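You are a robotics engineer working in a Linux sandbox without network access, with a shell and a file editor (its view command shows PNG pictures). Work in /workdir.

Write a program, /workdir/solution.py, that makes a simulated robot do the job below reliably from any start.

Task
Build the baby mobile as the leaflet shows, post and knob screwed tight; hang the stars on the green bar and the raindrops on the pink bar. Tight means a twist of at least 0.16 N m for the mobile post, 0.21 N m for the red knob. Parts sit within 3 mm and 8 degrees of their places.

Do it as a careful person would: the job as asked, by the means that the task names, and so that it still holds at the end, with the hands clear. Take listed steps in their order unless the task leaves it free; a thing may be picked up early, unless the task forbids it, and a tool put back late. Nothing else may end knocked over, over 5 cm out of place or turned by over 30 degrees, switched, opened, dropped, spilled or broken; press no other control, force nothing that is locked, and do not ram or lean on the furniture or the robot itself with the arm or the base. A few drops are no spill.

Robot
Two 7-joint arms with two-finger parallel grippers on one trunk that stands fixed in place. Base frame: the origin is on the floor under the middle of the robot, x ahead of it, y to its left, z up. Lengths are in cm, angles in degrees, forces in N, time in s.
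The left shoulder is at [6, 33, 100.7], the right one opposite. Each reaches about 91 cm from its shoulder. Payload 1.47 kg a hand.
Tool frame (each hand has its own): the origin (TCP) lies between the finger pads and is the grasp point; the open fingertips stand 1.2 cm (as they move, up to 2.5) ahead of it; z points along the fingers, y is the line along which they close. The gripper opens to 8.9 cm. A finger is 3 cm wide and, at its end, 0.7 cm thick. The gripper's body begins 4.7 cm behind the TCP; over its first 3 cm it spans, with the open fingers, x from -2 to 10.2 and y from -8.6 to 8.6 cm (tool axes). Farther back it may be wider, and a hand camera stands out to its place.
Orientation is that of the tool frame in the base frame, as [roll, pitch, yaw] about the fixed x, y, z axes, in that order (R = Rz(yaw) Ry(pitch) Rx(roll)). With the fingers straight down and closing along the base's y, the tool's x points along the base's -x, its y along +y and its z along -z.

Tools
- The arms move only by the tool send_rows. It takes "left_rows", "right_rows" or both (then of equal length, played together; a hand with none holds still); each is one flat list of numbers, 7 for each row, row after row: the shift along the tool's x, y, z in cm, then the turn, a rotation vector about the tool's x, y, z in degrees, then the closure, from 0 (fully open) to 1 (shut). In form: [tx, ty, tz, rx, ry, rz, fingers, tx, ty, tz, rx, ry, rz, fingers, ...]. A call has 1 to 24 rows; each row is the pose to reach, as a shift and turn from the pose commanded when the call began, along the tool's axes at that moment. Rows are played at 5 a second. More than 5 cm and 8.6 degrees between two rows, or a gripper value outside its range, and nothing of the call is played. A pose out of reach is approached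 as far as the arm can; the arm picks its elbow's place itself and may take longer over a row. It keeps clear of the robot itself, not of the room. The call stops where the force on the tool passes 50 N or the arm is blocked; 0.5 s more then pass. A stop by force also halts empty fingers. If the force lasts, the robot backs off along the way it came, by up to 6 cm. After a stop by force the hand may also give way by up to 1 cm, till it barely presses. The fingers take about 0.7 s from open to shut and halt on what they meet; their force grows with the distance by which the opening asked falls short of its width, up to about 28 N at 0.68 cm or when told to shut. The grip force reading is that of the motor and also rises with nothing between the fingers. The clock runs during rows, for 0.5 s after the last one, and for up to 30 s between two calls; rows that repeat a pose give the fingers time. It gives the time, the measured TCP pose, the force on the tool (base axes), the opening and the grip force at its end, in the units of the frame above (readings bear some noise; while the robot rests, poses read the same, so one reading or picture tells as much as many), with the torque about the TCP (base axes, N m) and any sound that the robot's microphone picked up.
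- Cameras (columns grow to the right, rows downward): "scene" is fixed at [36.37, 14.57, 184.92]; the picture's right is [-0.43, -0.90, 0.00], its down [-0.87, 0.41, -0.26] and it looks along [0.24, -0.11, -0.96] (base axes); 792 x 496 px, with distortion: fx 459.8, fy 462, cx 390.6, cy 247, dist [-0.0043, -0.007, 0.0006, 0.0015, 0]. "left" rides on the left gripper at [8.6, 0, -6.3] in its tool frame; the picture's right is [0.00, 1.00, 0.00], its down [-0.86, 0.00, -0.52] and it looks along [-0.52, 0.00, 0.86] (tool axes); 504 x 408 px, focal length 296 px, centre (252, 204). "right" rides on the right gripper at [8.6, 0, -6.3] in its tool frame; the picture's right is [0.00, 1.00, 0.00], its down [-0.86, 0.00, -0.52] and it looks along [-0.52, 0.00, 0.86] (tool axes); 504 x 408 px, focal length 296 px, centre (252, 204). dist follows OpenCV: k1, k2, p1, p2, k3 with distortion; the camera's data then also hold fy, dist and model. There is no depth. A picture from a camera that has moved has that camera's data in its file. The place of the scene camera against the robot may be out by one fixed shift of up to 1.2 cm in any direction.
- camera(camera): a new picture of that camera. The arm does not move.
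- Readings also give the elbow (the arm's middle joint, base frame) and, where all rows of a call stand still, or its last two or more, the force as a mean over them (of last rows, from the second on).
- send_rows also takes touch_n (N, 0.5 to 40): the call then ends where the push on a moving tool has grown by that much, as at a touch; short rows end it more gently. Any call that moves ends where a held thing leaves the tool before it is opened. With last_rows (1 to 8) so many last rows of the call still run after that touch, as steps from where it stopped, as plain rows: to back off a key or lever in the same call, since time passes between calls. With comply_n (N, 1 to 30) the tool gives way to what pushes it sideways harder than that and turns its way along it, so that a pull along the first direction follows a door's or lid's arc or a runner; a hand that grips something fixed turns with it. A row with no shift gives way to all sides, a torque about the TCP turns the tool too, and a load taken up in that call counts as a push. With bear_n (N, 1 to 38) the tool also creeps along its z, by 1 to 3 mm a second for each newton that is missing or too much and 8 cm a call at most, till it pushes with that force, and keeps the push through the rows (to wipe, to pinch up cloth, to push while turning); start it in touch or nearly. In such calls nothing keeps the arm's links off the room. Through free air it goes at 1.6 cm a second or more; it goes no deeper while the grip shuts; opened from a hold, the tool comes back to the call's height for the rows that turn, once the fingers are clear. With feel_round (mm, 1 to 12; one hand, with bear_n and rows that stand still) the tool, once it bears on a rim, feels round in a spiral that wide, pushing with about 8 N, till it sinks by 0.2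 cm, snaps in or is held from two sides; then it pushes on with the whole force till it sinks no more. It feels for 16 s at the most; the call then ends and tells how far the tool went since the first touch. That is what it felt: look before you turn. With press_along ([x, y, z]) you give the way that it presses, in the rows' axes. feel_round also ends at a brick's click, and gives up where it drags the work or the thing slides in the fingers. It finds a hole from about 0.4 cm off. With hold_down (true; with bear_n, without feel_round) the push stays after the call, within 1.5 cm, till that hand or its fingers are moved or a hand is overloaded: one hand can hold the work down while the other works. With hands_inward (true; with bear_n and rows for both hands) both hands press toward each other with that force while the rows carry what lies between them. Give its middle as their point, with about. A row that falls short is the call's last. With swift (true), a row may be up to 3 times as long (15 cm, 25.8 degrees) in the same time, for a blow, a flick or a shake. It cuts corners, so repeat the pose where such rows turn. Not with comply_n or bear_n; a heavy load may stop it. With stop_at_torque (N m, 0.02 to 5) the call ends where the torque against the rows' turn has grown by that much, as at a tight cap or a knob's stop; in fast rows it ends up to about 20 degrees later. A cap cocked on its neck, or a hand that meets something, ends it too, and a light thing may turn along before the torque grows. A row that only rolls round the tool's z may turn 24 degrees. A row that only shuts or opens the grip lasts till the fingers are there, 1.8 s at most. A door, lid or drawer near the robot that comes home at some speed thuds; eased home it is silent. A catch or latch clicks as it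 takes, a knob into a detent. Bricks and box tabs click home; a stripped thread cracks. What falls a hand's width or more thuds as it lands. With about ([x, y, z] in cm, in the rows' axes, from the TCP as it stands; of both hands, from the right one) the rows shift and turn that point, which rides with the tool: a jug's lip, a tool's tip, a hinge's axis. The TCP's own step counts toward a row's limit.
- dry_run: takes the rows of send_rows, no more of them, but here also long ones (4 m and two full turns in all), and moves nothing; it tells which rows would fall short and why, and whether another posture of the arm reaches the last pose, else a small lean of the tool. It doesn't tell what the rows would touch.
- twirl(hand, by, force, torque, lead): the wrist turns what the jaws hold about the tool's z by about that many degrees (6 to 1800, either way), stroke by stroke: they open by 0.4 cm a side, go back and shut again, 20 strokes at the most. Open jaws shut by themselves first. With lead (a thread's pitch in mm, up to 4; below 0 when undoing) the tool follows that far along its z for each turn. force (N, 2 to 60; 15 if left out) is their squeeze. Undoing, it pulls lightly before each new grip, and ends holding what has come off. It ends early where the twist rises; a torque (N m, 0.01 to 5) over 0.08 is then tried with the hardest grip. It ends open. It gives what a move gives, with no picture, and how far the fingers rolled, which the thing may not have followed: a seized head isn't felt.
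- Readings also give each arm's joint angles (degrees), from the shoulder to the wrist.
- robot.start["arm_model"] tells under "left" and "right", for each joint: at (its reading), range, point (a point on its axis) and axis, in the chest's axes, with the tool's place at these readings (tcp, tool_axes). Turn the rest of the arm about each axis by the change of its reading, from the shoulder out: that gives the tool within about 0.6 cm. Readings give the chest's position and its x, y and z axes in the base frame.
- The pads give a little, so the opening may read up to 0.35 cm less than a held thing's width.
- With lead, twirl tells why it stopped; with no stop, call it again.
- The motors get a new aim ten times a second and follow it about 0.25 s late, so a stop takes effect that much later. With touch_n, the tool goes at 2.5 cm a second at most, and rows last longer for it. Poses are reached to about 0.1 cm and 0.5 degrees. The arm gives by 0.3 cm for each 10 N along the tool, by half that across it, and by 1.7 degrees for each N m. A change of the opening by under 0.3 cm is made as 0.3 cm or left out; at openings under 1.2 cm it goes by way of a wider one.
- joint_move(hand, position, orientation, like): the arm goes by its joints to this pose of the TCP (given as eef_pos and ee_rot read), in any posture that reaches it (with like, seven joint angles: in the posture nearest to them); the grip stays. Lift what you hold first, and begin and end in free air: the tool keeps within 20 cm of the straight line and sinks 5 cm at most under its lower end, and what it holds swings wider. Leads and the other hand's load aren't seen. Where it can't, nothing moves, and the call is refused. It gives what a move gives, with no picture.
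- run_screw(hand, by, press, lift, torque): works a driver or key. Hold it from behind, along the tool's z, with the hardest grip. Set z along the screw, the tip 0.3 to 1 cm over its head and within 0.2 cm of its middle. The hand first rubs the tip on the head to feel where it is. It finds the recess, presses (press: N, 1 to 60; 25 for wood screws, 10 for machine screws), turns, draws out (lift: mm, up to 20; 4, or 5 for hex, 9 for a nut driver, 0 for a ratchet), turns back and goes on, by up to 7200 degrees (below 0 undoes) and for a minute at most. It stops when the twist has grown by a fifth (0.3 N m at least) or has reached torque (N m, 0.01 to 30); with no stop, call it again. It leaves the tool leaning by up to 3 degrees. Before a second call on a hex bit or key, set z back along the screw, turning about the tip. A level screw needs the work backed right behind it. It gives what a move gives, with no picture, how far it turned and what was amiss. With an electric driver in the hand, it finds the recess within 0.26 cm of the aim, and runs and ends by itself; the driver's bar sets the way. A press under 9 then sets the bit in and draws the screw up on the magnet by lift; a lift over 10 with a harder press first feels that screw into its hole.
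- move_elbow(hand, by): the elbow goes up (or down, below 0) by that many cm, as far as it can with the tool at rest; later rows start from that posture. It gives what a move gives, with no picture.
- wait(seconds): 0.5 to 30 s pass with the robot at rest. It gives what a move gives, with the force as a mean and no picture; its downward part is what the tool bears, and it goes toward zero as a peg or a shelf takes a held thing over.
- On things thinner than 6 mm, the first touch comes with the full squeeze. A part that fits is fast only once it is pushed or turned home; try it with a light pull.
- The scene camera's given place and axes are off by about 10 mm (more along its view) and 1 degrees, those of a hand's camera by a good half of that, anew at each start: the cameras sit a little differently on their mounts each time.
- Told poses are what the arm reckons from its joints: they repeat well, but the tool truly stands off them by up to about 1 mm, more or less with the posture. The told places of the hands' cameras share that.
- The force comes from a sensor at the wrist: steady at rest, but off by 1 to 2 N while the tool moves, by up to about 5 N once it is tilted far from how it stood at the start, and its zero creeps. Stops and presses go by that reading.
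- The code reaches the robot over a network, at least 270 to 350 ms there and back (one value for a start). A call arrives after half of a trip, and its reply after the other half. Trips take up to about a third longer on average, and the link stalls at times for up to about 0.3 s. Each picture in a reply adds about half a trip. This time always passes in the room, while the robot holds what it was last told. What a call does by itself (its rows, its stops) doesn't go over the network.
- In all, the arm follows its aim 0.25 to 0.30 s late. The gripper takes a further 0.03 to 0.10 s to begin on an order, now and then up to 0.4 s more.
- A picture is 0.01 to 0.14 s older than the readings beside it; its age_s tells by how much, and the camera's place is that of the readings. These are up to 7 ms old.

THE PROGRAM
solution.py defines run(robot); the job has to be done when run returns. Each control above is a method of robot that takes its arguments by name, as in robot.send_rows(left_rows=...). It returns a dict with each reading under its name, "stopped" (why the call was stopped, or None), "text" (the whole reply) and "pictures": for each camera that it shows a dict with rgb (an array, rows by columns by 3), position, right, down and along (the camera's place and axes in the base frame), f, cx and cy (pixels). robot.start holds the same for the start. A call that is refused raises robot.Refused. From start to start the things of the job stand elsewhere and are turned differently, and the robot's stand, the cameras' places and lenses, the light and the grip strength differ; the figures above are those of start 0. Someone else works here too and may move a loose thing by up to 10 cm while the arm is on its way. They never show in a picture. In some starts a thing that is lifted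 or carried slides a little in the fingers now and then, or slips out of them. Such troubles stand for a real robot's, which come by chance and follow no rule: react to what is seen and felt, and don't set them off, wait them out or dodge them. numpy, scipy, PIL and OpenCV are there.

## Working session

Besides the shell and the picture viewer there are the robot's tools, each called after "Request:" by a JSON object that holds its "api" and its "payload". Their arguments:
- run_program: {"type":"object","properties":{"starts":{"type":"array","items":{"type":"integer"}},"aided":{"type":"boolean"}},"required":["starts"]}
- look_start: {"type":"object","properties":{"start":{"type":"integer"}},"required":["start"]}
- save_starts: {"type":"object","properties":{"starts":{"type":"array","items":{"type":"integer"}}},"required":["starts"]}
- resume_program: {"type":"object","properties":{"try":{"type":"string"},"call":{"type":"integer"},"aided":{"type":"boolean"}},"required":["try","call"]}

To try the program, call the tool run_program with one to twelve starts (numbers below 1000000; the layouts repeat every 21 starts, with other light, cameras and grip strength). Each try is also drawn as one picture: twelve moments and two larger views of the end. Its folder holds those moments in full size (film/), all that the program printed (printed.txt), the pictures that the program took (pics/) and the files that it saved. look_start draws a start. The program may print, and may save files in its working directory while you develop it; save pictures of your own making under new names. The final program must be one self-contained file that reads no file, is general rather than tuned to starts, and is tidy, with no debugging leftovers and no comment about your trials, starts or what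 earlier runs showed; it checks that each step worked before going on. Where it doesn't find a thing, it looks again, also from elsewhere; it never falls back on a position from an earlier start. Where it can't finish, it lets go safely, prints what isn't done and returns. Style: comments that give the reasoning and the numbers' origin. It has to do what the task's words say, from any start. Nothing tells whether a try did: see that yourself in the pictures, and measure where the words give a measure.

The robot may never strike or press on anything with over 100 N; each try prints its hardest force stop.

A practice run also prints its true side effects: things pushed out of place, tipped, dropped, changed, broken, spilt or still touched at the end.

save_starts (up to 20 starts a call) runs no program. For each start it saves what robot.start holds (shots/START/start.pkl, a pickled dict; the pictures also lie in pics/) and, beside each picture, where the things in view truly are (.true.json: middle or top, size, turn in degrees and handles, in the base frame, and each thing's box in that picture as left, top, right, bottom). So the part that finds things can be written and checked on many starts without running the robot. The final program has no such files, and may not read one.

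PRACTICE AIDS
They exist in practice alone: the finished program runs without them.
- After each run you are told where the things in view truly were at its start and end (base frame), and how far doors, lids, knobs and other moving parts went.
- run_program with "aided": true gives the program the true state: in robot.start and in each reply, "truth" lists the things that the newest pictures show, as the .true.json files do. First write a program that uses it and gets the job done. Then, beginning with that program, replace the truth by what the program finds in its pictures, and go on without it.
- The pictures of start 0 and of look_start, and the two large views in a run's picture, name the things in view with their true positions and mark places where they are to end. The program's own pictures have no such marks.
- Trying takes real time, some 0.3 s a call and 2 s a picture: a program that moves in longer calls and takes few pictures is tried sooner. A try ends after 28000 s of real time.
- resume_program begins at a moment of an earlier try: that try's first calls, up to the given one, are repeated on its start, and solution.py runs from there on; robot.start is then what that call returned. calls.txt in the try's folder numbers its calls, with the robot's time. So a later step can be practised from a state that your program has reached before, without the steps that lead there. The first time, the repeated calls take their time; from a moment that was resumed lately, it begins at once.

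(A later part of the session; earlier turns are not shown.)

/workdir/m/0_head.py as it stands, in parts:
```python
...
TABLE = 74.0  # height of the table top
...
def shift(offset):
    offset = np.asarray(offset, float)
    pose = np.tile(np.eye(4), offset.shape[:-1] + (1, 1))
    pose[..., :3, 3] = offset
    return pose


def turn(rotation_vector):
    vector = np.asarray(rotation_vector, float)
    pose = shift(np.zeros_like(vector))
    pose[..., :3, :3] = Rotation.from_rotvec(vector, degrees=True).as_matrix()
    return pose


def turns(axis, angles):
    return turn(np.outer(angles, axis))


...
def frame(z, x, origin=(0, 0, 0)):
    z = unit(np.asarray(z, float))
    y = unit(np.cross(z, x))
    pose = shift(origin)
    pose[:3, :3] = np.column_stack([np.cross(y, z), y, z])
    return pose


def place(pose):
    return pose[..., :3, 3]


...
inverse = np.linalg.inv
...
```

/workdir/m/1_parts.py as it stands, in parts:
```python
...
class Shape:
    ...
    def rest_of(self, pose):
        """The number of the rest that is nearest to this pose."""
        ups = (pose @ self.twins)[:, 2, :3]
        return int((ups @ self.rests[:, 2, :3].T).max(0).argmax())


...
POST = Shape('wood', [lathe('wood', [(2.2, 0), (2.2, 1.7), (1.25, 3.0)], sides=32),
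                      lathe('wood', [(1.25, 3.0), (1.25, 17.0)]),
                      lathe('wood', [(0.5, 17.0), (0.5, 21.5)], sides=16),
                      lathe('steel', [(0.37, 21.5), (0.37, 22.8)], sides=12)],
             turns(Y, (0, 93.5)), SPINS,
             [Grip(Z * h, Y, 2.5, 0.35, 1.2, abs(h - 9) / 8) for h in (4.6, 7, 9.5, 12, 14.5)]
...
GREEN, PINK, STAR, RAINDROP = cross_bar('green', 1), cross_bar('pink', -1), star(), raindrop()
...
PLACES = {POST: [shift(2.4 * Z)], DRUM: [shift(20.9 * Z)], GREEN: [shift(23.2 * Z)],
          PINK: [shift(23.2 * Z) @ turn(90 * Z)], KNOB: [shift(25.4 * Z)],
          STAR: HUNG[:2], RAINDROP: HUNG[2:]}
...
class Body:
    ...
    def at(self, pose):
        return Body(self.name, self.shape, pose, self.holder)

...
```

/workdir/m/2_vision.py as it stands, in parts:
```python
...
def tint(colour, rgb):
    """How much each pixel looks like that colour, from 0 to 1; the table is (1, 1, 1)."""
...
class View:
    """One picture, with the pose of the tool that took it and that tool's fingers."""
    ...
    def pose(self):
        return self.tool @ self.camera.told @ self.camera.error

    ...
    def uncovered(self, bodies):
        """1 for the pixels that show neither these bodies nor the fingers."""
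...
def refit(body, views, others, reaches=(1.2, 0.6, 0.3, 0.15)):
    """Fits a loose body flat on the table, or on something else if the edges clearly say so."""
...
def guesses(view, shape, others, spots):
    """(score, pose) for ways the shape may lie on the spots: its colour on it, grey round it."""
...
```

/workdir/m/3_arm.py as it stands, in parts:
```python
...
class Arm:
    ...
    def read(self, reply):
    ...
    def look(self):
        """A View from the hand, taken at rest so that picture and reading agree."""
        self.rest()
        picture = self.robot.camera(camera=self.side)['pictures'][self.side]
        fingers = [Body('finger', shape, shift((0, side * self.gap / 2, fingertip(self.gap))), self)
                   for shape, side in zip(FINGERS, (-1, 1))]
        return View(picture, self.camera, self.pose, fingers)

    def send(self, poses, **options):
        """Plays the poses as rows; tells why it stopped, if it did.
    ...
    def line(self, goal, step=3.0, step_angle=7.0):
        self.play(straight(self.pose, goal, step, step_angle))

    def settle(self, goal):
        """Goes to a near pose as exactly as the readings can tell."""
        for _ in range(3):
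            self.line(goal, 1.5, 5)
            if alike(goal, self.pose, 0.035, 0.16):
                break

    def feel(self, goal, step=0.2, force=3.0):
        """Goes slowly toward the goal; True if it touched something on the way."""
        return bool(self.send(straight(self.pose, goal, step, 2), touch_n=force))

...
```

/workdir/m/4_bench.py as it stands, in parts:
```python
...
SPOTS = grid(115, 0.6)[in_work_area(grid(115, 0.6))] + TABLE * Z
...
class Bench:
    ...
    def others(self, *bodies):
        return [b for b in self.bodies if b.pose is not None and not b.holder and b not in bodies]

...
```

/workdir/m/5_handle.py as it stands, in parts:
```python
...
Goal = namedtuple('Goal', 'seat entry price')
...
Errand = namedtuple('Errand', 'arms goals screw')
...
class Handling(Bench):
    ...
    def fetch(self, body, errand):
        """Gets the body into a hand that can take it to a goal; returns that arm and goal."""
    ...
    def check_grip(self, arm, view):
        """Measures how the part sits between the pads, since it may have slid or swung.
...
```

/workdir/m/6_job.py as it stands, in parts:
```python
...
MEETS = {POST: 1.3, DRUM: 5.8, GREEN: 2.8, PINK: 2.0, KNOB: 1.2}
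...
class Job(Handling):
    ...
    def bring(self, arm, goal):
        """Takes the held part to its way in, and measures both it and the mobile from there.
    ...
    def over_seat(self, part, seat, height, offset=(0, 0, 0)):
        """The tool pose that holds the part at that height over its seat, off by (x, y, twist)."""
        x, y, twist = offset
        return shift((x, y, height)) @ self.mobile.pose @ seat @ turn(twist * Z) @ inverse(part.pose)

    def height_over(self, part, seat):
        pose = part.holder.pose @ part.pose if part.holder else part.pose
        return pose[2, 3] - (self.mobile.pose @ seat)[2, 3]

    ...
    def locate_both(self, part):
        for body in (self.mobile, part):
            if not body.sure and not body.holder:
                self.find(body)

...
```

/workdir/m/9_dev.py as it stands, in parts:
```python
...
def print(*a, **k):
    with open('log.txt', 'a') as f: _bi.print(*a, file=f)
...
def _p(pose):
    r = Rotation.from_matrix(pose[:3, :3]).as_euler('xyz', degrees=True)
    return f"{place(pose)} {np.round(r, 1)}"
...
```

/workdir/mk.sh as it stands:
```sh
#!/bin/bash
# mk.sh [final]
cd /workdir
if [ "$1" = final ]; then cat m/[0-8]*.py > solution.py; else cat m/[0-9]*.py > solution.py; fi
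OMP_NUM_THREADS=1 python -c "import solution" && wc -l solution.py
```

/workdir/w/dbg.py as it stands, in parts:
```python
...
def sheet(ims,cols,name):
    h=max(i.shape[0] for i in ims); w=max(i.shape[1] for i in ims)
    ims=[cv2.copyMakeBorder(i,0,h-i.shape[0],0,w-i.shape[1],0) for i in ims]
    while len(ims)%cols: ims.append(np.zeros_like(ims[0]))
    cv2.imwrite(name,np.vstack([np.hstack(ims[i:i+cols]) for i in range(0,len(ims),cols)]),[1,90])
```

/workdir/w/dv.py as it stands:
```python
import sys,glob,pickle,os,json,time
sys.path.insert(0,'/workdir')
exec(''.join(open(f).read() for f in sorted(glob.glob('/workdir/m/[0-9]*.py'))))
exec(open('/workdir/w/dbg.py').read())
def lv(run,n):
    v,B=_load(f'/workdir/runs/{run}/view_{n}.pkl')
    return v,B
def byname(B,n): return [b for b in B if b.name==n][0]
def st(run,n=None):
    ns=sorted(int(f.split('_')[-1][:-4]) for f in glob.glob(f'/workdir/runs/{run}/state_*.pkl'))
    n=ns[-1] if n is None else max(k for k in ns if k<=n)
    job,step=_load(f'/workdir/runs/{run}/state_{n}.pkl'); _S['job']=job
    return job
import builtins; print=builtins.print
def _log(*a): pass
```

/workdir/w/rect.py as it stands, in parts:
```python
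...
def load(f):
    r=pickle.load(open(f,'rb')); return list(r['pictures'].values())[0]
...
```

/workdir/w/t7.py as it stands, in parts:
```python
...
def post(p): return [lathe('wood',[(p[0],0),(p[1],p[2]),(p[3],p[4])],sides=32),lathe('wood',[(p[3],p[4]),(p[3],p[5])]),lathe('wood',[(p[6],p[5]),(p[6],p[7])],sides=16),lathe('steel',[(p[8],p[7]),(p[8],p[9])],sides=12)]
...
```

View /workdir/runs/023_start47/pics/004_scene.png

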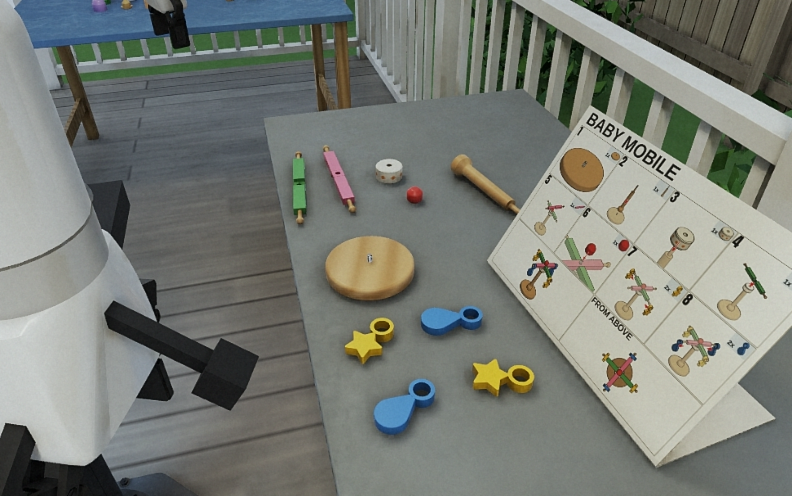

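```bash
cd /workdir; export OMP_NUM_THREADS=1; cat w/dbg.py; cat runs/023_start47/pics/004_scene.json; cat >> w/dv.py <<'E'
def pic(run,name):
    d=json.load(open(f'/workdir/runs/{run}/pics/{name}.json')); d['rgb']=cv2.imread(f'/workdir/runs/{run}/pics/{name}.png')[...,::-1].copy(); return d
E
cat > w/t3.py <<'E'
exec(open('/workdir/w/dv.py').read())
j=st('023_start47',74); v=View(pic('023_start47','004_scene'),j.scene_camera)
print(_p(j.leaflet.pose),_p(j.post.pose),j.scene_camera.error)
O=j.others(j.post)
for sc,p in sorted(guesses(v,POST,O,SPOTS),key=lambda e:-e[0]): 
    r=refit(j.post.at(p),[v],O,(1.5,1,.5,.15)); print(round(sc,2),_p(p),POST.rest_of(p),r.support,r.good,_p(r.body.pose))
own=tint('wood',v.rgb)*v.uncovered(O)
sheet([np.uint8(255*np.dstack([own,tint('grey',v.rgb)*.5,1-v.uncovered(O)]))],1,'w/a.jpg')
E
python w/t3.py
```

```text
def truth_bodies(T):
    out=[]
    for t in T:
        n=t['name']; c=np.array(t['centre'],float); yaw=t['yaw']
        if 'foot' in n: b=Body('foot',FOOT,shift([c[0],c[1],t['foot_top_z'][0]]))
        elif 'post' in n: b=Body('post',POST,shift(c)@turn(Z*yaw)@turn(Y*(93.5 if t['tilt']==94 else t['tilt']))@shift(-11.4*Z))
        elif 'drum' in n: b=Body('drum',DRUM,shift(c))
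        elif 'knob' in n: b=Body('knob',KNOB,shift(c))
        elif 'green' in n: b=Body('green',GREEN,shift(c)@turn(Z*yaw))
        elif 'pink' in n: b=Body('pink',PINK,shift(c)@turn(Z*yaw))
        elif 'star' in n: b=Body('star',STAR,shift(c)@turn(Z*(yaw+90))@shift(X*2.4))
        elif 'rain' in n: b=Body('drop',RAINDROP,shift(c)@turn(Z*(yaw+90))@shift(X*2.97))
        elif 'leaf' in n: b=Body('leaflet',LEAFLET,shift([c[0],c[1],TABLE])@turn(Z*yaw)@shift(-Y*9.65))
        out.append(b)
    return out
def draw(view,bodies,others=(),s=2,search=True,crop=False):
    im=cv2.resize(np.clip(view.rgb*128,0,255).astype(np.uint8)[:,:,::-1],None,fx=s,fy=s,interpolation=cv2.INTER_CUBIC).copy()
    allp=[]
    for b in bodies:
        o=Outline(view,b,[x for x in (*bodies,*others) if x is not b])
        if not len(o.edges): continue
        l,px,n=o.projected(); l,n,off,m=o.search(0.15); sc=view.matrix[0,0]/l[:,2]; allp.append(px)
        ag=m*ramp(np.abs(off)-0.04*sc,2,1)
        for p,a in zip(px,ag): cv2.circle(im,tuple(int(round(v*8)) for v in (p+.5)*s-.5),8,(255,255,0) if a>.5 else (255,0,255),-1,shift=3)
    if crop and allp:
        P=np.vstack(allp)*s; a=np.maximum(P.min(0)-25,0).astype(int); b=(P.max(0)+25).astype(int); im=im[a[1]:b[1],a[0]:b[0]]
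    return im
def sheet(ims,cols,name):
    h=max(i.shape[0] for i in ims); w=max(i.shape[1] for i in ims)
    ims=[cv2.copyMakeBorder(i,0,h-i.shape[0],0,w-i.shape[1],0) for i in ims]
    while len(ims)%cols: ims.append(np.zeros_like(ims[0]))
    cv2.imwrite(name,np.vstack([np.hstack(ims[i:i+cols]) for i in range(0,len(ims),cols)]),[1,90])
{"position": [45.48, -71.96, 138.29], "right": [0.9647, -0.2632, 0.0], "down": [-0.1571, -0.5758, -0.8024], "along": [0.2112, 0.7741, -0.5968], "f": 581.7, "cx": 390.6, "cy": 247.0, "fy": 584.5, "dist": [-0.0043, -0.007, 0.0006, 0.0015, 0], "model": "radial", "age_s": 0.056}[ 83.23 -20.88  74.1 ] [  0.    0.6 -83.3] [76.11 93.44 76.3 ] [-180.    86.5   77. ] [[ 1.    0.   -0.01 -0.37]
 [-0.    1.    0.01  0.77]
 [ 0.01 -0.01  1.   -0.24]
 [ 0.    0.    0.    1.  ]]
1.5 [68.  58.4 74. ] [0. 0. 0.] 0 0.25725310729551853 30.613119768166705 [67.72 58.46 74.  ] [0.  0.1 0.5]
1.24 [73.29 90.55 76.3 ] [-180.    86.5   78.4] 1 0.4220867003447221 27.435635522406937 [72.81 90.65 76.31] [180.   86.5  78.8]
1.22 [69.8 71.  74. ] [0. 0. 0.] 0 0.40810972969835957 46.93261891531135 [70.12 71.52 74.02] [-0.   0.  -0.4]
1.07 [69.14 68.29 76.3 ] [ 180.    86.5 -102.5] 1 0.4384810276444094 26.30886165866456 [69.   68.63 76.31] [-180.    86.5 -103. ]
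```

View /workdir/w/a.jpg

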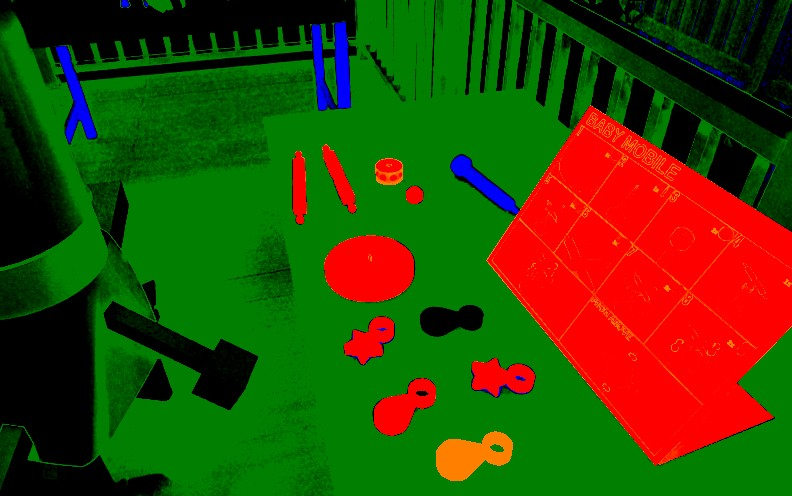

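```bash
cd /workdir; w/L 023_start50 140 330 | grep -v "TEXT move_el"
```

```text
[141] === STEP 3 screw post 0.16
[141] find post
[143] post None
[150] post 0.56 n 45 [62.7 37.06 74.] [0. 0. 4.] err [-24.7 53.36 9.8] ty -163.0 tt 94
[150] start_thread post
[150] take left post 
[155] post False sup 0.09 n 12 [62.12 36.83 74.] [-0.2 -0. 3.7] err [-25.29 53.17 9.8] ty -163.0 tt 94
[155] TROUBLE the post is not where it was < sight < take < fetch < start_thread < screw
[156] === STEP 3 screw post 0.16
[156] find post
[158] post None
[164] post None
[173] post None
[179] post None
[185] post None
[191] post False sup 0.51 n 43 [81.59 -19.19 76.32] [179.8 86.4 -155.6] err [4.53 1.85 -0.] ty -163.0 tt 94
[197] post 0.88 n 111 [98.49 -12.93 76.25] [-180. 86.7 17.2] err [0.22 0. -0.01] ty -163.0 tt 94
[197] start_thread post
[197] move_aside post 
[197] take right post 
[201] post 0.96 n 152 [98.23 -12.93 76.33] [179.9 86.4 17.1] err [-0.04 0.02 0.03] ty -163.0 tt 94
[204] post 0.97 n 302 [98.24 -12.94 76.42] [179.3 86.3 16.4] err [-0.03 0.01 0.09] ty -163.0 tt 94
[210] grip right True 2.48/2.5 26.4 [81.98 -17.94 77.19] [179.7 -19. 17.] F [0.3 0.7 -0.6]
[213] set_down right 
[214] send {} stopped in row 20 (right hand): the held thing lef [62.49 18.21 95.96] [179.5 74.6 -90.3] F [0.3 4.7 2.3] T [-0.36 -0.02 0.05] h=2.63
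[214] TROUBLE the right arm did not arrive: stopped in row 20 (right hand): the held thing left the tool < play < travel < go < set_down < move_aside < fetch < start_thre
[215] === STEP 3 screw post 0.16
[215] find foot
[226] foot 0.88 n 270 [56.7 -0.07 74.1] [-0. -0.1 -2.8] err [-0.1 0.03 0.05] ty -163.0 tt 0
[226] start_thread post
[228] post False sup 0.32 n 27 [14.15 -0.57 11.66] [178.1 -52.4 -179.8] held err [-4.25 1.97 -0.9] ty -58.0 tt 70
[228] in hand [15.84 0. 6.27] [180. -74.7 180.] first [15.96 -0.04 6.17] [179.8 -74.8 -180.] err [-4.59 1.87 0.54] ty -58.0 tt 70
[228] move_aside post 
[228] set_down right 
[235] post False sup 0.45 n 40 [17.31 -0.13 -0.42] [-0.9 -83.6 0.3] held err [0.26 0.04 4.5] ty 164.0 tt 4
[235] in hand [15.84 0. 6.27] [180. -74.7 180.] first [15.96 -0.04 6.17] [179.8 -74.8 -180.] err [2.87 0.05 4.98] ty 164.0 tt 4
[236] TROUBLE the right arm did not arrive: out of reach < play < line < set_down < move_aside < fetch < start_thread < screw
[237] === STEP 3 screw post 0.16
[237] start_thread post
[239] post False sup 0.49 n 45 [16.37 -0.25 4.98] [178.7 -77.8 -178.6] held err [2.13 -0.24 2.52] ty 163.0 tt 4
[239] in hand [15.84 0. 6.27] [180. -74.7 180.] first [15.96 -0.04 6.17] [179.8 -74.8 -180.] err [2.9 0.02 2.71] ty 163.0 tt 4
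[239] move_aside post 
[239] set_down right 
[243] post False sup 0.46 n 41 [17.3 -0.4 5.69] [178. -74.3 -178.9] held err [1.12 1.61 1.56] ty -136.0 tt 4
[243] in hand [15.84 0. 6.27] [180. -74.7 180.] first [15.96 -0.04 6.17] [179.8 -74.8 -180.] err [1.44 2.61 2.82] ty -136.0 tt 4
[244] TROUBLE the right arm did not arrive: out of reach < play < line < set_down < move_aside < fetch < start_thread < screw
[245] === STEP 3 screw post 0.16
[245] start_thread post
[247] post False sup 0.48 n 40 [17.29 -0.44 5.58] [177.8 -74.5 -178.8] held err [1.13 1.7 1.48] ty -136.0 tt 5
[247] in hand [15.84 0. 6.27] [180. -74.7 180.] first [15.96 -0.04 6.17] [179.8 -74.8 -180.] err [1.47 2.74 2.7] ty -136.0 tt 5
[247] move_aside post 
[247] set_down right 
[252] post 0.62 n 54 [17.6 0.06 0.63] [4.3 -89.2 -4.] held err [-0. -0.02 2.12] ty -75.0 tt 2
[252] in hand [17.51 0.11 0.76] [4.6 -89.3 -4.2] first [15.96 -0.04 6.17] [179.8 -74.8 -180.] err [-0.07 0.08 2.18] ty -75.0 tt 2
[253] TROUBLE the right arm did not arrive: out of reach < play < line < set_down < move_aside < fetch < start_thread < screw
[254] === STEP 3 screw post 0.16
[254] find foot
[264] foot 0.88 n 259 [56.71 -0.1 74.12] [-0.1 -0.1 2.] err [-0.1 0.01 0.07] ty -163.0 tt 0
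[264] start_thread post
[266] post False sup 0.48 n 36 [17.93 -0.09 1.19] [-177.6 -87. 177.5] held err [-1.66 0.71 -0.33] ty -94.0 tt 84
[266] in hand [17.51 0.11 0.76] [4.6 -89.3 -4.2] first [15.96 -0.04 6.17] [179.8 -74.8 -180.] err [-2.1 0.78 -0.63] ty -94.0 tt 84
[266] move_aside post 
[266] set_down right 
[273] post 0.91 n 58 [19.03 -0.02 0.62] [-178.6 -87.1 178.4] held err [-0.11 -0.25 0.65] ty -107.0 tt 6
[273] in hand [18.93 0.02 0.74] [-178.3 -87. 178.3] first [15.96 -0.04 6.17] [179.8 -74.8 -180.] err [-0.12 -0.16 0.75] ty -107.0 tt 6
[275] send {touch_n: 3.0} stopped in row 6 (right hand): the force on the to [55.05 35.29 93.77] [179.7 87.1 -90.3] F [0.8 5. 2.1] T [-0.31 -0.01 0.13] h=-1.57
[279] post 0.93 n 116 [54.99 35.73 73.97] [0.1 0. 85.6] err [-0.09 0.04 -0.03] ty -107.0 tt 0
[279] take left post 
[284] post 0.87 n 108 [54.95 35.7 74.] [0.1 0.1 83.6] err [-0.13 0.02 0.] ty -107.0 tt 0
[287] post 0.94 n 292 [55. 35.71 74.04] [-0. 0.1 82.2] err [-0.11 0.02 0.04] ty -107.0 tt 0
[293] grip left True 2.48/2.5 27.0 [55.07 35.8 92.4] [179.5 -0.3 6.9] F [-0.4 -0.6 0.2]
[298] post 0.90 n 153 [-0.12 -0.08 18.27] [-179.6 0.2 -75.2] held err [-0.06 0.05 0.16] ty -107.0 tt 0
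[298] in hand [-0.18 -0. 18.36] [-179.7 -0.1 -75.] first [-0.13 -0.08 18.32] [-179.4 0.2 -75.] err [-0.13 0.02 0.07] ty -107.0 tt 0
[298] fetched left goal tool [56.78 -0.14 94.76] [180. -0.3 -28.] in hand [-0.18 -0. 18.36] [-179.7 -0.1 -75.]
[298] bring left 
[305] post 0.90 n 81 [-0.13 -0.09 18.36] [-179.8 0.2 -75.] held err [0.02 -0.03 0.02] ty -47.0 tt 0
[305] in hand [-0.18 -0. 18.36] [-179.7 -0.1 -75.] first [-0.13 -0.08 18.32] [-179.4 0.2 -75.] err [0.04 -0.06 0.02] ty -47.0 tt 0
[305] mobile [56.84 -0.16 74.05] [0. 0. 2.] err [0.04 -0.06 -0.] ty -163.0 tt 0
[305] lower left post 0.90
[310] send {touch_n: 2.5} stopped in row 7 (left hand): the force on the too [56.83 -0.07 96.14] [180. -0.3 66.9] F [-0.4 -0.8 0.7] T [0.1 -0.04 -0.01] h=1.33
[314] send {touch_n: 2.5} stopped in row 8 (left hand): the force on the too [56.86 0.03 96.14] [179.8 -0.5 67.1] F [-0.1 -0.7 0.5] T [0.09 -0.02 -0.01] h=1.33
[319] send {touch_n: 2.5} stopped in row 6 (left hand): the force on the too [56.88 -0.14 95.27] [-179.8 -0.3 66.8] F [-1.4 0.6 0.3] T [0.07 -0.09 -0.01] h=0.46
[320] send {bear_n: 5} [57.01 -0.38 95.21] [-179.6 -0.5 -93.2] F [3.6 -1.2 5.3] T [0.17 -0.09 -0.01] h=0.40
[322] tighten post 0.16
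```

```bash
cd /workdir; W=150 w/L 023_start50 560 1000 | grep -v "TEXT move_el\|send {\|in hand\|move_aside\|set_down" | head -90
```

```text
[563] pink bar 0.96 n 470 [77.74 10.04 75.01] [-0. 0.3 -70.] err [-0.06 0.04 0.22] ty 110.0 tt 0
[563] take left pink bar 
[567] pink bar 0.97 n 181 [77.78 10.17 74.82] [0. -0. -69.8] err [-0.02 0.17 0.03] ty 110.0 tt 0
[570] pink bar 0.98 n 363 [77.8 10.12 74.88] [0. 0.1 -69.9] err [-0. 0.12 0.08] ty 110.0 tt 0
[576] grip left True 2.41/2.4 26.9 [75.6 16.15 77.24] [-179.9 -14.9 -69.9] F [-0.8 -0.9 1.1]
[581] pink bar 0.95 n 116 [5.72 0. 3.84] [-179.7 -14.3 0.1] held err [0.04 0.02 0.15] ty 110.0 tt 0
[581] bring left 
[589] pink bar 0.94 n 115 [5.67 -0.01 3.86] [-180. -14.3 0.] held err [0.06 0.09 0.22] ty 91.0 tt 0
[589] mobile [57.19 -0.69 74.02] [0. 0. -179.1] err [0.09 0.11 -0.03] ty 160.0 tt 0
[589] lower left pink bar 
[691] misfit pink bar [0.01 -0.01 0.09] [1.3 0. 0.6] err [0.09 0.11 0.03] ty 91.0 tt 0
[691] === STEP 7 screw knob 0.21
[691] find knob
[700] knob 0.95 n 91 [61.86 9.61 75.41] [-0. -0. 0.7] err [-0.14 -0.09 0.] ty 134.0 tt 0
[700] start_thread knob
[700] take left knob 
[706] knob 0.91 n 52 [62.04 9.82 75.4] [-0. 0.1 0.5] err [0.04 0.12 -0.01] ty 134.0 tt 0
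[709] knob 0.95 n 100 [62.01 9.78 75.36] [0. 0. 1.3] err [0.01 0.08 -0.04] ty 134.0 tt 0
[715] grip left True 3.13/3.2 27.2 [62.46 10.74 77.13] [179.9 -30. -118.3] F [-1. -0.4 0.7]
[721] knob 0.88 n 45 [-0.02 -0.01 2.14] [-153.9 14.2 -116.7] held err [0.02 0.11 -0.13] ty 163.0 tt 0
[727] knob 0.91 n 48 [62.46 25.04 75.41] [0. -0. 29.4] err [-0.04 0.14 0.] ty 163.0 tt 0
[727] take left knob 
[730] knob 0.92 n 54 [62.42 24.93 75.39] [0. 0. 30.1] err [-0.08 0.03 -0.02] ty 163.0 tt 0
[733] knob 0.96 n 112 [62.38 24.93 75.38] [-0. 0. 28.6] err [-0.12 0.03 -0.02] ty 163.0 tt 0
[739] grip left True 3.20/3.2 26.6 [62.4 24.95 77.39] [179.6 -0. -16.4] F [-0.9 -0.6 0.9]
[744] knob 0.78 n 48 [0.09 0.01 1.87] [164.4 14.9 -47.1] held err [0.03 0.01 0.07] ty 163.0 tt 0
[747] knob 0.78 n 50 [0.05 0.01 1.91] [167.4 11.9 -46.3] held err [0.06 0.02 0.11] ty -166.0 tt 22
[753] knob 0.93 n 67 [62.25 24.87 75.41] [-0. 0. 57.9] err [-0.05 0.07 0.] ty -163.0 tt 0
[753] take left knob 
[756] knob 0.91 n 54 [62.24 24.86 75.39] [0. 0. 57.9] err [-0.06 0.06 -0.02] ty -163.0 tt 0
[759] knob 0.95 n 113 [62.21 24.86 75.38] [0. 0.1 57.5] err [-0.09 0.06 -0.03] ty -163.0 tt 0
[765] grip left True 3.20/3.2 26.6 [62.16 24.81 77.47] [179.7 -0.2 -17.7] F [-0.9 -0.5 0.7]
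[770] knob 0.80 n 48 [0.07 -0.01 2.14] [-155.9 -6.3 -76.4] held err [0. 0.06 -0.04] ty -163.0 tt 0
[773] knob 0.81 n 53 [0.05 -0.01 2.04] [-179. -0.1 -75.] held err [-0.01 0.03 0.01] ty 143.0 tt 24
[779] knob 0.92 n 60 [62.48 24.96 75.37] [-0. -0. -1.9] err [-0.02 0.06 -0.04] ty 140.0 tt 0
[779] take left knob 
[782] knob 0.92 n 54 [62.46 24.89 75.39] [-0. 0. -1.5] err [-0.04 -0.01 -0.02] ty 140.0 tt 0
[785] knob 0.96 n 114 [62.44 24.87 75.38] [-0. 0. -3.2] err [-0.06 -0.03 -0.03] ty 140.0 tt 0
[791] grip left True 3.17/3.2 26.8 [62.51 24.82 77.55] [179.9 0. -2.9] F [-0.9 -0.6 0.6]
[796] knob 0.79 n 50 [-0.02 0. 2.09] [-180. 20.3 0.] held err [0.02 0.01 0.07] ty 140.0 tt 0
[799] knob 0.81 n 48 [-0.09 -0.01 2.14] [-179.8 -0.5 0.] held err [-0.04 0.06 0.01] ty 111.0 tt 21
[805] knob 0.92 n 60 [62.54 24.93 75.38] [-0. 0. -29.9] err [-0.06 0.03 -0.03] ty 112.0 tt 0
[805] take left knob 
[808] knob 0.90 n 52 [62.53 24.9 75.39] [-0. 0. -30.1] err [-0.07 -0. -0.02] ty 112.0 tt 0
[811] knob 0.95 n 112 [62.52 24.9 75.36] [-0.1 0. -30.2] err [-0.08 0. -0.04] ty 112.0 tt 0
[817] grip left True 3.17/3.2 26.6 [62.55 24.96 77.43] [179.5 0.1 -15.2] F [-0.8 -0.7 0.7]
[822] knob 0.80 n 49 [0.02 0.01 1.97] [-174.5 20.2 15.9] held err [-0.01 0.03 0.07] ty 113.0 tt 0
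[825] knob 0.78 n 47 [0.03 0.01 1.94] [-176. 16.4 15.6] held err [0.02 -0.04 0.12] ty 140.0 tt 21
[831] knob 0.93 n 66 [61.8 24.93 75.42] [0. -0. -4.4] err [-0. 0.03 0.02] ty 143.0 tt 0
[831] take left knob 
[834] knob 0.91 n 51 [61.75 24.94 75.39] [-0. 0. -5.6] err [-0.05 0.04 -0.01] ty 143.0 tt 0
[837] knob 0.96 n 113 [61.74 24.94 75.38] [-0. 0. -7.2] err [-0.06 0.04 -0.03] ty 143.0 tt 0
[843] grip left True 3.20/3.2 27.2 [61.73 24.98 77.5] [-179.7 0.3 -7.1] F [-1.1 -0.5 0.6]
[848] knob 0.77 n 49 [0.08 0. 2.04] [-180. 20.6 0.] held err [-0.02 -0.03 0.03] ty 143.0 tt 0
[851] knob 0.80 n 51 [0.08 0.02 2.04] [179.9 17.6 0.] held err [-0.03 -0.02 0.03] ty 118.0 tt 21
[857] knob 0.93 n 67 [62.02 25.32 75.42] [-0. 0. -29.2] err [0.02 0.02 0.01] ty 121.0 tt 0
[857] take left knob 
[860] knob 0.91 n 53 [61.98 25.33 75.39] [-0. 0. -29.4] err [-0.02 0.03 -0.02] ty 121.0 tt 0
[863] knob 0.96 n 114 [61.97 25.33 75.36] [-0.1 0. -31.1] err [-0.03 0.03 -0.04] ty 121.0 tt 0
[869] grip left True 3.13/3.2 26.0 [62. 25.41 77.39] [180. 0. -16.4] F [-1.2 -0.4 0.7]
[872] TROUBLE there is no way to hold the knob < fetch < start_thread < screw
[873] === STEP 7 screw knob 0.21
[873] start_thread knob
[875] knob 0.84 n 43 [0.01 -0.01 1.98] [179.6 -1.3 15.1] held err [-0.1 0.05 -0.02] ty 120.0 tt 0
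[875] bring left 
[881] knob 0.89 n 45 [0.03 -0.01 1.95] [179.9 -0.6 15.1] held err [-0.04 -0.01 0.07] ty -156.0 tt 0
[881] mobile [57.01 -0.82 74.06] [0. 0. -178.9] err [-0.09 -0.02 0.01] ty 160.0 tt 0
[881] lower left knob 0.80
[890] tighten knob 0.21
[899] knob 0.90 n 112 [57.11 -0.82 100.11] [0. 0.3 -107.9] err [0.01 -0.02 0.] ty 43.0 tt 0
[904] grip left True 3.20/3.2 26.7 [57.14 -0.8 102.05] [-179.7 0. 106.4] F [-1. -0.5 0.8]
[919] grip left True 3.13/3.2 26.7 [57.14 -0.84 101.87] [-179.7 0.1 106.5] F [-0.8 -1.1 0.5]
[934] grip left True 3.20/3.2 27.0 [57.1 -0.89 101.87] [179.5 0.1 106.5] F [0.8 -1.8 2.1]
[949] grip left True 3.13/3.2 27.3 [57.13 -0.85 101.71] [-179.5 0.1 106.4] F [-0.2 -0.1 0.4]
[964] grip left True 3.20/3.2 26.0 [57.08 -0.84 101.55] [179.8 0.1 106.4] F [-1.7 -0.5 0.6]
[979] grip left True 3.13/3.2 27.2 [57.08 -0.82 101.54] [179.8 0.2 106.5] F [-2.4 -0.5 0.4]
[994] grip left True 3.20/3.2 26.3 [57.07 -0.85 101.51] [179.8 0.1 106.4] F [-1.9 -0.8 0.5]
```

```bash
cd /workdir; W=200 w/L 023_start50 581 691 | grep -v "TEXT move_el" | sed 's/stopped in row \([0-9]*\) (left hand): the force on the to*l*/r\1/; s/send {touch_n: 2.5}//'; echo; W=200 w/L 023_start48 340 545 | grep -v "TEXT move_el" | sed 's/stopped in row \([0-9]*\) (left hand): the force on the to*l*/r\1/; s/send {touch_n: 2.5}//'
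```

```text
[581] pink bar 0.95 n 116 [5.72 0. 3.84] [-179.7 -14.3 0.1] held err [0.04 0.02 0.15] ty 110.0 tt 0
[581] in hand [5.59 0. 3.93] [180. -15. -0.] first [5.71 0.01 3.83] [-179.8 -14.4 0.2] err [0.01 0.11 0.02] ty 110.0 tt 0
[581] fetched left goal tool [57.07 5.66 99.55] [180. -15. -89.3] in hand [5.59 0. 3.93] [180. -15. -0.]
[581] bring left 
[589] pink bar 0.94 n 115 [5.67 -0.01 3.86] [-180. -14.3 0.] held err [0.06 0.09 0.22] ty 91.0 tt 0
[589] in hand [5.59 0. 3.93] [180. -15. -0.] first [5.71 0.01 3.83] [-179.8 -14.4 0.2] err [0.05 0.15 0.13] ty 91.0 tt 0
[589] mobile [57.19 -0.69 74.02] [0. 0. -179.1] err [0.09 0.11 -0.03] ty 160.0 tt 0
[589] lower left pink bar 
[595]  r11 [57.04 5.77 100.31] [179.5 -15.3 -88.9] F [-0.9 -1.2 0.] T [0.22 -0.15 0.04] h=0.77
[599]  r8 [57.09 5.64 100.34] [-179.9 -15.2 -89.2] F [-0.7 -0.7 1.2] T [0.11 -0.11 0.03] h=0.79
[603]  r8 [57.02 5.69 100.38] [180. -15. -88.4] F [-0.7 -0.8 1.2] T [0.12 -0.15 0.04] h=0.81
[607]  r8 [57.13 5.63 100.35] [-179.7 -15.2 -89.8] F [-0.6 -0.9 1.2] T [0.12 -0.1 0.03] h=0.80
[611]  r8 [57.2 5.84 100.34] [179.8 -15.5 -89.] F [-1.2 -0.8 1.2] T [0.15 -0.14 0.01] h=0.82
[615]  r9 [56.92 5.72 100.36] [-179.9 -15. -88.6] F [-0.9 -0.4 1.7] T [0.09 -0.14 0.04] h=0.79
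[619]  r9 [57.27 5.71 100.37] [179.8 -15.4 -90.] F [-1.1 -0.7 1.6] T [0.12 -0.17 0.03] h=0.84
[623]  r7 [57.06 5.78 100.38] [-179.9 -15. -89.1] F [-1.2 -0.8 1.5] T [0.12 -0.17 0.04] h=0.81
[627]  r8 [57.07 5.62 100.36] [180. -14.9 -88.4] F [-1.3 -0.7 1.3] T [0.13 -0.18 0.03] h=0.77
[631]  r9 [57.27 5.75 100.32] [-179.8 -15.4 -89.7] F [-1.5 -0.5 1.3] T [0.12 -0.19 0.02] h=0.79
[635]  r9 [57.07 5.85 100.35] [-179.7 -15.2 -89.3] F [-0.9 -0.7 1.2] T [0.12 -0.15 0.03] h=0.80
[638]  r9 [57.08 5.64 100.39] [-179.9 -15.1 -88.4] F [-0.8 -0.6 1.2] T [0.11 -0.11 0.03] h=0.83
[642]  r9 [57.2 5.86 100.38] [180. -15.1 -89.7] F [-1. -0.9 1.4] T [0.11 -0.16 0.03] h=0.82
[646]  r8 [57.02 5.67 100.37] [180. -15. -89.2] F [-1.1 -0.6 1.1] T [0.11 -0.1 0.01] h=0.80
[650]  r7 [57.18 5.68 100.38] [179.9 -15. -88.5] F [-1.1 -0.7 1.2] T [0.13 -0.13 0.02] h=0.81
[654]  r8 [57.06 5.89 100.36] [180. -15. -89.5] F [-0.5 -0.6 1.1] T [0.1 -0.11 0.02] h=0.79
[658]  r9 [57.04 5.6 100.34] [179.7 -15.4 -89.5] F [-0.9 -0.6 1.4] T [0.12 -0.14 0.02] h=0.81
[662]  r9 [57.1 5.83 100.33] [-179.7 -15.1 -88.3] F [-1.1 -0.9 1.3] T [0.12 -0.16 0.02] h=0.77
[666]  r8 [57.01 5.69 100.37] [-179.9 -15.1 -89.5] F [-1. -0.9 1.3] T [0.1 -0.12 0.02] h=0.81
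[670]  r8 [57.21 5.63 100.36] [-179.8 -15. -89.1] F [-0.9 -0.8 1.4] T [0.16 -0.1 0.01] h=0.79
[674]  r9 [57.03 5.85 100.33] [-179.9 -15.1 -88.3] F [-0.8 0. 1.4] T [0.06 -0.11 0.02] h=0.77
[678]  r9 [57.07 5.55 100.35] [-179.9 -15.2 -89.8] F [-0.8 -0.2 1.] T [0.05 -0.11 0.02] h=0.80
[682]  r8 [57.26 5.77 100.37] [180. -15. -89.3] F [-2.1 -0.2 1.] T [0.08 -0.08 -0.09] h=0.80
[687]  r6 [56.93 5.79 99.57] [179.7 -15.2 -88.5] F [-1. -0.3 1.2] T [0.12 -0.13 0.02] h=0.02
[691] misfit pink bar [0.01 -0.01 0.09] [1.3 0. 0.6] err [0.09 0.11 0.03] ty 91.0 tt 0
[691] === STEP 7 screw knob 0.21
[691] find knob

[342] pink bar 0.98 n 464 [85.42 11.99 74.88] [0.1 0. -62.3] err [0.02 0.19 0.08] ty -62.0 tt 0
[348] grip left True 2.40/2.4 28.3 [82.2 18.16 77.21] [179.8 -45.2 -62.2] F [0.1 -0.2 -0.4]
[353] pink bar 0.95 n 139 [3.34 0.02 6.46] [179.7 -44.7 0.2] held err [-0.01 0.21 0.19] ty -63.0 tt 0
[353] in hand [3.25 0. 6.58] [180. -45.2 -0.] first [3.35 0.02 6.43] [179.7 -45.1 0.2] err [0.01 0.2 0.04] ty -63.0 tt 0
[353] fetched left goal tool [62.76 15.63 99.52] [-180. -45.2 -92.2] in hand [3.25 0. 6.58] [180. -45.2 -0.]
[353] bring left 
[361] pink bar 0.96 n 143 [3.33 0.01 6.48] [179.6 -44.8 0.1] held err [0.03 0.18 0.25] ty -92.0 tt 0
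[361] in hand [3.25 0. 6.58] [180. -45.2 -0.] first [3.35 0.02 6.43] [179.7 -45.1 0.2] err [0.04 0.17 0.12] ty -92.0 tt 0
[361] mobile [62.58 8.75 74.] [0. 0. 177.8] err [0.08 0.05 -0.05] ty -16.0 tt 0
[361] lower left pink bar 
[367]  r9 [62.84 15.68 100.32] [179.6 -45.1 -92.1] F [-0.1 -0.6 -1.3] T [0. 0. 0.] h=0.78
[371]  r11 [62.81 15.64 100.14] [179.7 -45.7 -91.8] F [-0.1 -0.3 0.2] T [-0.03 0.01 -0.01] h=0.67
[375]  r10 [62.75 15.77 100.18] [-179.8 -45.4 -91.7] F [0. -0.3 0.2] T [-0.02 0.04 -0.02] h=0.67
[379]  r10 [62.89 15.63 100.14] [179.7 -45.6 -92.2] F [0.2 -0.7 0.3] T [0.01 0.03 -0.05] h=0.66
[383]  r11 [62.91 15.76 100.14] [179.7 -45.6 -91.9] F [-0.1 -0.8 0.] T [-0.01 0.04 -0.03] h=0.66
[387]  r10 [62.69 15.67 100.16] [-180. -45.6 -91.7] F [-0.4 -0.7 0.2] T [0.01 0. 0.] h=0.68
[391]  r11 [62.99 15.67 100.15] [-179.9 -45.4 -92.8] F [-0.2 -0.6 0.4] T [0. -0.02 0.04] h=0.64
[395]  r11 [62.88 15.75 100.17] [179.9 -45.3 -92.5] F [-0.1 -0.4 0.4] T [-0.04 0.03 -0.02] h=0.65
[399]  r10 [62.71 15.63 100.18] [180. -45.4 -91.6] F [0.1 -0.6 0.] T [0.01 0.03 -0.02] h=0.67
[403]  r10 [63.06 15.78 100.16] [179.8 -45.4 -92.5] F [-0.2 -0.4 0.5] T [-0.02 0. 0.] h=0.65
[407]  r9 [62.75 15.75 100.18] [179.9 -45.2 -92.] F [0.1 -0.5 0.1] T [-0.05 0.02 -0.03] h=0.65
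[411]  r10 [62.84 15.61 100.18] [179.4 -45.3 -91.2] F [0.5 0.3 -0.3] T [0.03 0.02 -0.02] h=0.66
[415]  r11 [62.99 15.87 100.14] [-179.9 -45.6 -93.1] F [0.2 -0.4 0.2] T [-0.07 0.07 -0.05] h=0.66
[419]  r10 [62.77 15.68 100.21] [179.5 -45.1 -92.2] F [-0.4 -0.6 0.1] T [-0.06 -0.02 -0.01] h=0.67
[423]  r11 [62.86 15.77 100.19] [-179.7 -45.2 -91.4] F [-0.1 -0.7 0.5] T [0. 0.02 0.] h=0.66
[427]  r10 [62.8 15.83 100.15] [179.8 -45.5 -92.8] F [-0.2 -0.9 0.2] T [0.01 -0.03 0.02] h=0.66
[431]  r11 [62.75 15.53 100.18] [-179.6 -45.4 -92.5] F [1.4 1.8 -0.6] T [0.06 0.02 0.02] h=0.67
[435]  r11 [62.84 15.82 100.15] [179.7 -45.3 -91.7] F [-0.1 -0.6 0.8] T [0. 0.03 -0.02] h=0.63
[439]  r10 [62.73 15.64 100.19] [179.8 -45.2 -92.3] F [0.3 -0.8 0.4] T [0. 0.05 -0.07] h=0.66
[443]  r10 [62.92 15.59 100.21] [179.8 -45.1 -91.8] F [0.1 -0.4 0.2] T [-0.04 0.01 -0.03] h=0.67
[447]  r10 [62.75 15.89 100.18] [-179.8 -45.4 -91.6] F [0. -0.9 0.4] T [0. 0.03 -0.02] h=0.67
[451]  r9 [62.76 15.6 100.17] [-179.8 -45.6 -93.3] F [0. 1.2 -0.2] T [0.07 -0.05 0.05] h=0.69
[455]  r9 [63. 15.81 100.2] [179.9 -45.5 -91.8] F [-1. -0.9 -0.9] T [0.07 0.02 -0.09] h=0.71
[459]  r11 [62.62 15.81 100.16] [179.9 -45.4 -91.3] F [0.1 -0.7 1.] T [0.03 0.02 -0.03] h=0.65
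[463]  r10 [62.96 15.56 100.17] [179.8 -45.5 -92.6] F [-0.5 1.5 -0.6] T [0.14 0.01 -0.06] h=0.68
[467]  r9 [62.96 15.85 100.16] [-179.8 -45.3 -92.1] F [0.2 -0.7 0.4] T [0.05 0.02 -0.04] h=0.64
[467] TROUBLE the pink bar catches on the post < lower < stack
[468] === STEP 6 stack pink bar
[468] move_aside pink bar 
[468] set_down left 
[471] pink bar 0.96 n 155 [3. 0.01 6.77] [179.6 -49.5 -0.1] held err [0.06 0.28 0.31] ty -91.0 tt 4
[471] in hand [2.88 -0.01 6.91] [179.9 -49.7 -0.3] first [3.35 0.02 6.43] [179.7 -45.1 0.2] err [0.08 0.26 0.13] ty -91.0 tt 4
[473] send {touch_n: 3.0} r11 [64.99 42.12 77.14] [-179.7 -49.7 -90.3] F [-0.2 -0.4 0.] T [-0.06 -0.01 0.03] h=-22.33
[477] pink bar 0.97 n 260 [65. 34.94 74.83] [0. 0.2 -90.] err [0.1 0.14 0.04] ty -90.0 tt 0
[477] take left pink bar 
[481] pink bar 0.97 n 177 [64.96 34.78 74.85] [-0. -0.3 -90.1] err [0.06 -0.02 0.06] ty -90.0 tt 0
[484] pink bar 0.96 n 348 [64.94 34.8 74.9] [-0. -0.3 -90.1] err [0.04 -0. 0.11] ty -90.0 tt 0
[490] grip left True 2.40/2.4 27.4 [64.93 29.06 76.96] [-180. 0.3 90.2] F [-0.4 -0.9 -0.1]
[493] TROUBLE the pink bar slipped out of the fingers < send < play < line < take < fetch < stack
[495] === STEP 6 stack pink bar
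[495] find foot
[504] foot 0.88 n 722 [62.5 8.61 74.16] [0.1 0. 179.5] err [0. 0.01 0.11] ty -16.0 tt 0
[504] find pink bar
[514] pink bar 0.96 n 510 [64.74 34.25 75.01] [0. 0.1 85.] err [0.04 0.05 0.21] ty -95.0 tt 0
[514] take left pink bar 
[519] pink bar 0.97 n 179 [64.74 34.18 74.85] [0. 0.3 84.9] err [0.04 -0.02 0.05] ty -95.0 tt 0
[522] pink bar 0.96 n 351 [64.74 34.22 74.9] [0.1 0.3 85.] err [0.04 0.02 0.11] ty -95.0 tt 0
[528] grip left True 2.40/2.4 28.3 [64.17 28.47 76.95] [179.9 -0.1 84.8] F [-0.1 -0.5 -0.3]
[533] pink bar 0.94 n 119 [5.84 0. 1.86] [179.9 0.3 0.1] held err [0.09 0.01 0.22] ty -95.0 tt 0
[533] in hand [5.77 0. 2.06] [180. -0.4 -0.] first [5.83 0. 1.87] [179.9 0.2 0.] err [0.08 -0.06 0.02] ty -95.0 tt 0
[533] fetched left goal tool [62.55 14.39 99.22] [-180. -0.4 -90.5] in hand [5.77 0. 2.06] [180. -0.4 -0.]
[533] bring left 
[539] pink bar 0.93 n 137 [5.81 -0.01 1.9] [179.8 0.1 -0.] held err [0.04 0.01 0.24] ty 90.0 tt 0
[539] in hand [5.77 0. 2.06] [180. -0.4 -0.] first [5.83 0. 1.87] [179.9 0.2 0.] err [0.03 0.05 0.09] ty 90.0 tt 0
[539] mobile [62.59 8.71 74.04] [0. 0. 179.3] err [0.09 0.11 -0.01] ty -16.0 tt 0
[539] lower left pink bar 
[545]  r4 [62.63 14.44 100.79] [179.5 -0.5 -90.7] F [-0.5 -0.5 0.3] T [0.01 -0.05 -0.03] h=1.55
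```

```bash
cd /workdir; cat > w/C <<'E'
#!/bin/bash
# C run_start : states and the matching call numbers of calls.txt
python3 - "$1" <<'P'
import sys,re
d=f'/workdir/runs/{sys.argv[1]}/'
calls=[l.split() for l in open(d+'calls.txt') if l[0].isdigit()]
mine=[c for c in calls]
for l in open(d+'log.txt'):
    m=re.match(r'\[(\d+) (\d+)s\] === STEP (.*)',l)
    if m:
        t=int(m[2]); c=[c for c in calls if abs(float(c[1])-t)<0.9]
        print(m[1],m[3].strip(),'t',t,[(x[0],x[1],x[3]) for x in c])
P
E
chmod +x w/C; w/C 023_start50; w/C 023_start48 | head -9; head -3 runs/023_start50/calls.txt; for r in runs/02[23]*; do echo $r $(awk '/lower left pink|lower right pink/{f=1;n=0} f&&/send \{/{n++} f&&/misfit|TROUBLE/{printf "%d ",n; f=0}' $r/log.txt); done
```

```text
0 0 survey t 0 []
49 1 place_foot t 86 [('48', '85.6', 'wait'), ('49', '85.9', 'camera')]
128 2 make_room t 253 [('127', '253.3', 'wait'), ('128', '253.6', 'camera')]
141 3 screw post 0.16 t 285 [('141', '285.1', 'send_rows')]
156 3 screw post 0.16 t 321 [('156', '320.6', 'send_rows')]
215 3 screw post 0.16 t 435 [('215', '435.0', 'send_rows')]
237 3 screw post 0.16 t 487 [('237', '486.9', 'send_rows')]
245 3 screw post 0.16 t 506 [('245', '506.2', 'send_rows')]
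254 3 screw post 0.16 t 536 [('254', '536.2', 'send_rows')]
432 4 stack drum t 818 [('430', '817.1', 'send_rows'), ('431', '818.4', 'wait'), ('432', '818.6', 'camera')]
508 5 stack green bar t 942 [('507', '941.7', 'wait'), ('508', '942.0', 'camera')]
554 6 stack pink bar t 1020 [('552', '1019.1', 'send_rows'), ('553', '1020.4', 'wait'), ('554', '1020.7', 'camera')]
691 7 screw knob 0.21 t 1225 [('690', '1224.6', 'wait'), ('691', '1224.9', 'camera')]
873 7 screw knob 0.21 t 1492 [('873', '1492.4', 'send_rows')]
1046 8 hang t 1746 [('1045', '1745.7', 'wait'), ('1046', '1746.0', 'camera')]
1105 9 hang t 1850 [('1104', '1850.2', 'wait'), ('1105', '1850.5', 'camera')]
1156 9 hang t 1943 [('1156', '1942.9', 'send_rows')]
1186 9 hang t 2000 [('1186', '2000.5', 'send_rows')]
1243 10 hang t 2099 [('1242', '2099.3', 'wait'), ('1243', '2099.6', 'camera')]
1323 11 hang t 2240 [('1322', '2240.3', 'wait'), ('1323', '2240.6', 'camera')]
1387 11 hang t 2356 [('1387', '2356.2', 'send_rows')]
1402 12 review t 2386 [('1400', '2385.2', 'send_rows'), ('1401', '2386.5', 'wait'), ('1402', '2386.8', 'camera')]
0 0 survey t 0 []
49 1 place_foot t 93 [('48', '93.2', 'wait'), ('49', '93.6', 'camera')]
64 1 place_foot t 150 [('64', '150.5', 'send_rows')]
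95 2 make_room t 209 [('94', '209.2', 'wait'), ('95', '209.5', 'camera')]
106 3 screw post 0.16 t 232 [('106', '232.3', 'send_rows')]
267 4 stack drum t 506 [('266', '505.7', 'wait'), ('267', '506.0', 'camera')]
302 5 stack green bar t 570 [('301', '570.1', 'wait'), ('302', '570.4', 'camera')]
336 6 stack pink bar t 624 [('335', '624.0', 'wait'), ('336', '624.3', 'camera')]
468 6 stack pink bar t 836 [('468', '836.5', 'send_rows')]
1 3.6 s joint_move
2 7.4 s joint_move
3 7.7 s camera
runs/022_start1 7
runs/022_start3 2
runs/022_start4
runs/023_start46 4
runs/023_start47 2
runs/023_start48 26 4
runs/023_start49 2
runs/023_start50 24
runs/023_start53
```

```bash
cd /workdir; cat > w/exp.py <<'E'
part=job.pink; seat=PLACES[PINK][0]; entry=(MEETS[PINK]+1.5)*Z
job.locate_both(part)
arm,goal=job.fetch(part,Errand([job.builder],[Goal(seat@s,entry,0) for s in turns(Z,(0,180))],False))
job.bring(arm,goal); seat=goal.seat
rng=np.random.default_rng(1); base=job.mobile.pose.copy()
def H(): return job.height_over(part,seat)
for trial in range(14):
    job.mobile.pose=shift(np.r_[rng.normal(size=2)*0.06,0])@base@turn(rng.normal()*0.8*Z)
    arm.settle(job.over_seat(part,seat,1.3 if trial else 3))
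    arm.feel(job.over_seat(part,seat,-0.6),0.12,2.5); h0=H(); hs=[]
    mode=trial%2
    for k in range(4):
        if H()<0.3: break
        h=H(); a=np.arange(1,25)
        off=np.c_[0.15*np.cos(a*1.05),0.15*np.sin(a*1.05),2*np.sin(a*2*np.pi/24)]; off[-1]=0
        if mode: arm.send([job.over_seat(part,seat,h,o) for o in off],bear_n=2,press_along=(-arm.pose[2,:3]).tolist())
        else:
            arm.send([job.over_seat(part,seat,h-0.02,o) for o in off]); 
            arm.feel(job.over_seat(part,seat,-0.6),0.12,2.5)
        hs.append(round(H(),2))
    print('TRIAL',trial,'bear' if mode else 'pos',round(h0,2),hs,arm.force,arm.torque)
    if H()<0.3: base=arm.pose@part.pose@inverse(seat); base=frame(Z,base[:3,0],place(base)*(X+Y)+TABLE*Z)
    arm.line(job.over_seat(part,seat,1.3),0.5)
    if trial%2: job.check_grip(arm,arm.look())
E
echo '{"resume":["/workdir/runs/023_start50/state_554.pkl","/workdir/runs/023_start48/state_336.pkl"],"exp":"/workdir/w/exp.py"}' > w/cfg.json; ./mk.sh
```

```text
2256 solution.py
```

Request:
{"api": "resume_program", "payload": {"try": "023_start48", "call": 336, "aided": true}}

```text
start 48: the program ran to its end; ended at 952 s after 142 calls; force stops 0; side effects: mob bar high is still touched; picture: runs/024_start48/film.png
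truly, at the start (base frame, cm): mobile foot middle [69.2, -2.8, 75.9], turned -11.0 degrees; mobile drum middle [77.5, 31.0, 75.5], turned -174.0 degrees; green cross bar middle [57.5, 37.3, 74.8], turned 49.0 degrees; pink cross bar middle [87.5, 12.8, 74.8], turned -78.0 degrees; wooden star middle [56.7, -17.2, 74.8], turned -74.0 degrees; wooden star middle [76.2, -25.4, 74.8], turned -86.0 degrees; wooden raindrop middle [63.5, -34.1, 74.8], turned -87.0 degrees; wooden raindrop middle [73.5, -16.3, 74.8], turned -89.0 degrees; mobile post middle [67.8, 17.8, 75.6], turned 153.0 degrees; red knob middle [54.7, 0.1, 75.4], turned -149.0 degrees
truly, at the end (base frame, cm): mobile foot middle [62.7, 9.1, 75.9], turned -11.0 degrees; green cross bar middle [62.7, 9.0, 97.2], turned 5.0 degrees; pink cross bar middle [62.2, 9.3, 100.4], turned -92.0 degrees; wooden star middle [56.7, -17.2, 74.8], turned -74.0 degrees; wooden star middle [76.2, -25.4, 74.8], turned -86.0 degrees; wooden raindrop middle [63.5, -34.1, 74.8], turned -87.0 degrees; wooden raindrop middle [73.5, -16.3, 74.8], turned -89.0 degrees; red knob middle [54.7, 0.1, 75.4], turned -149.0 degrees
```

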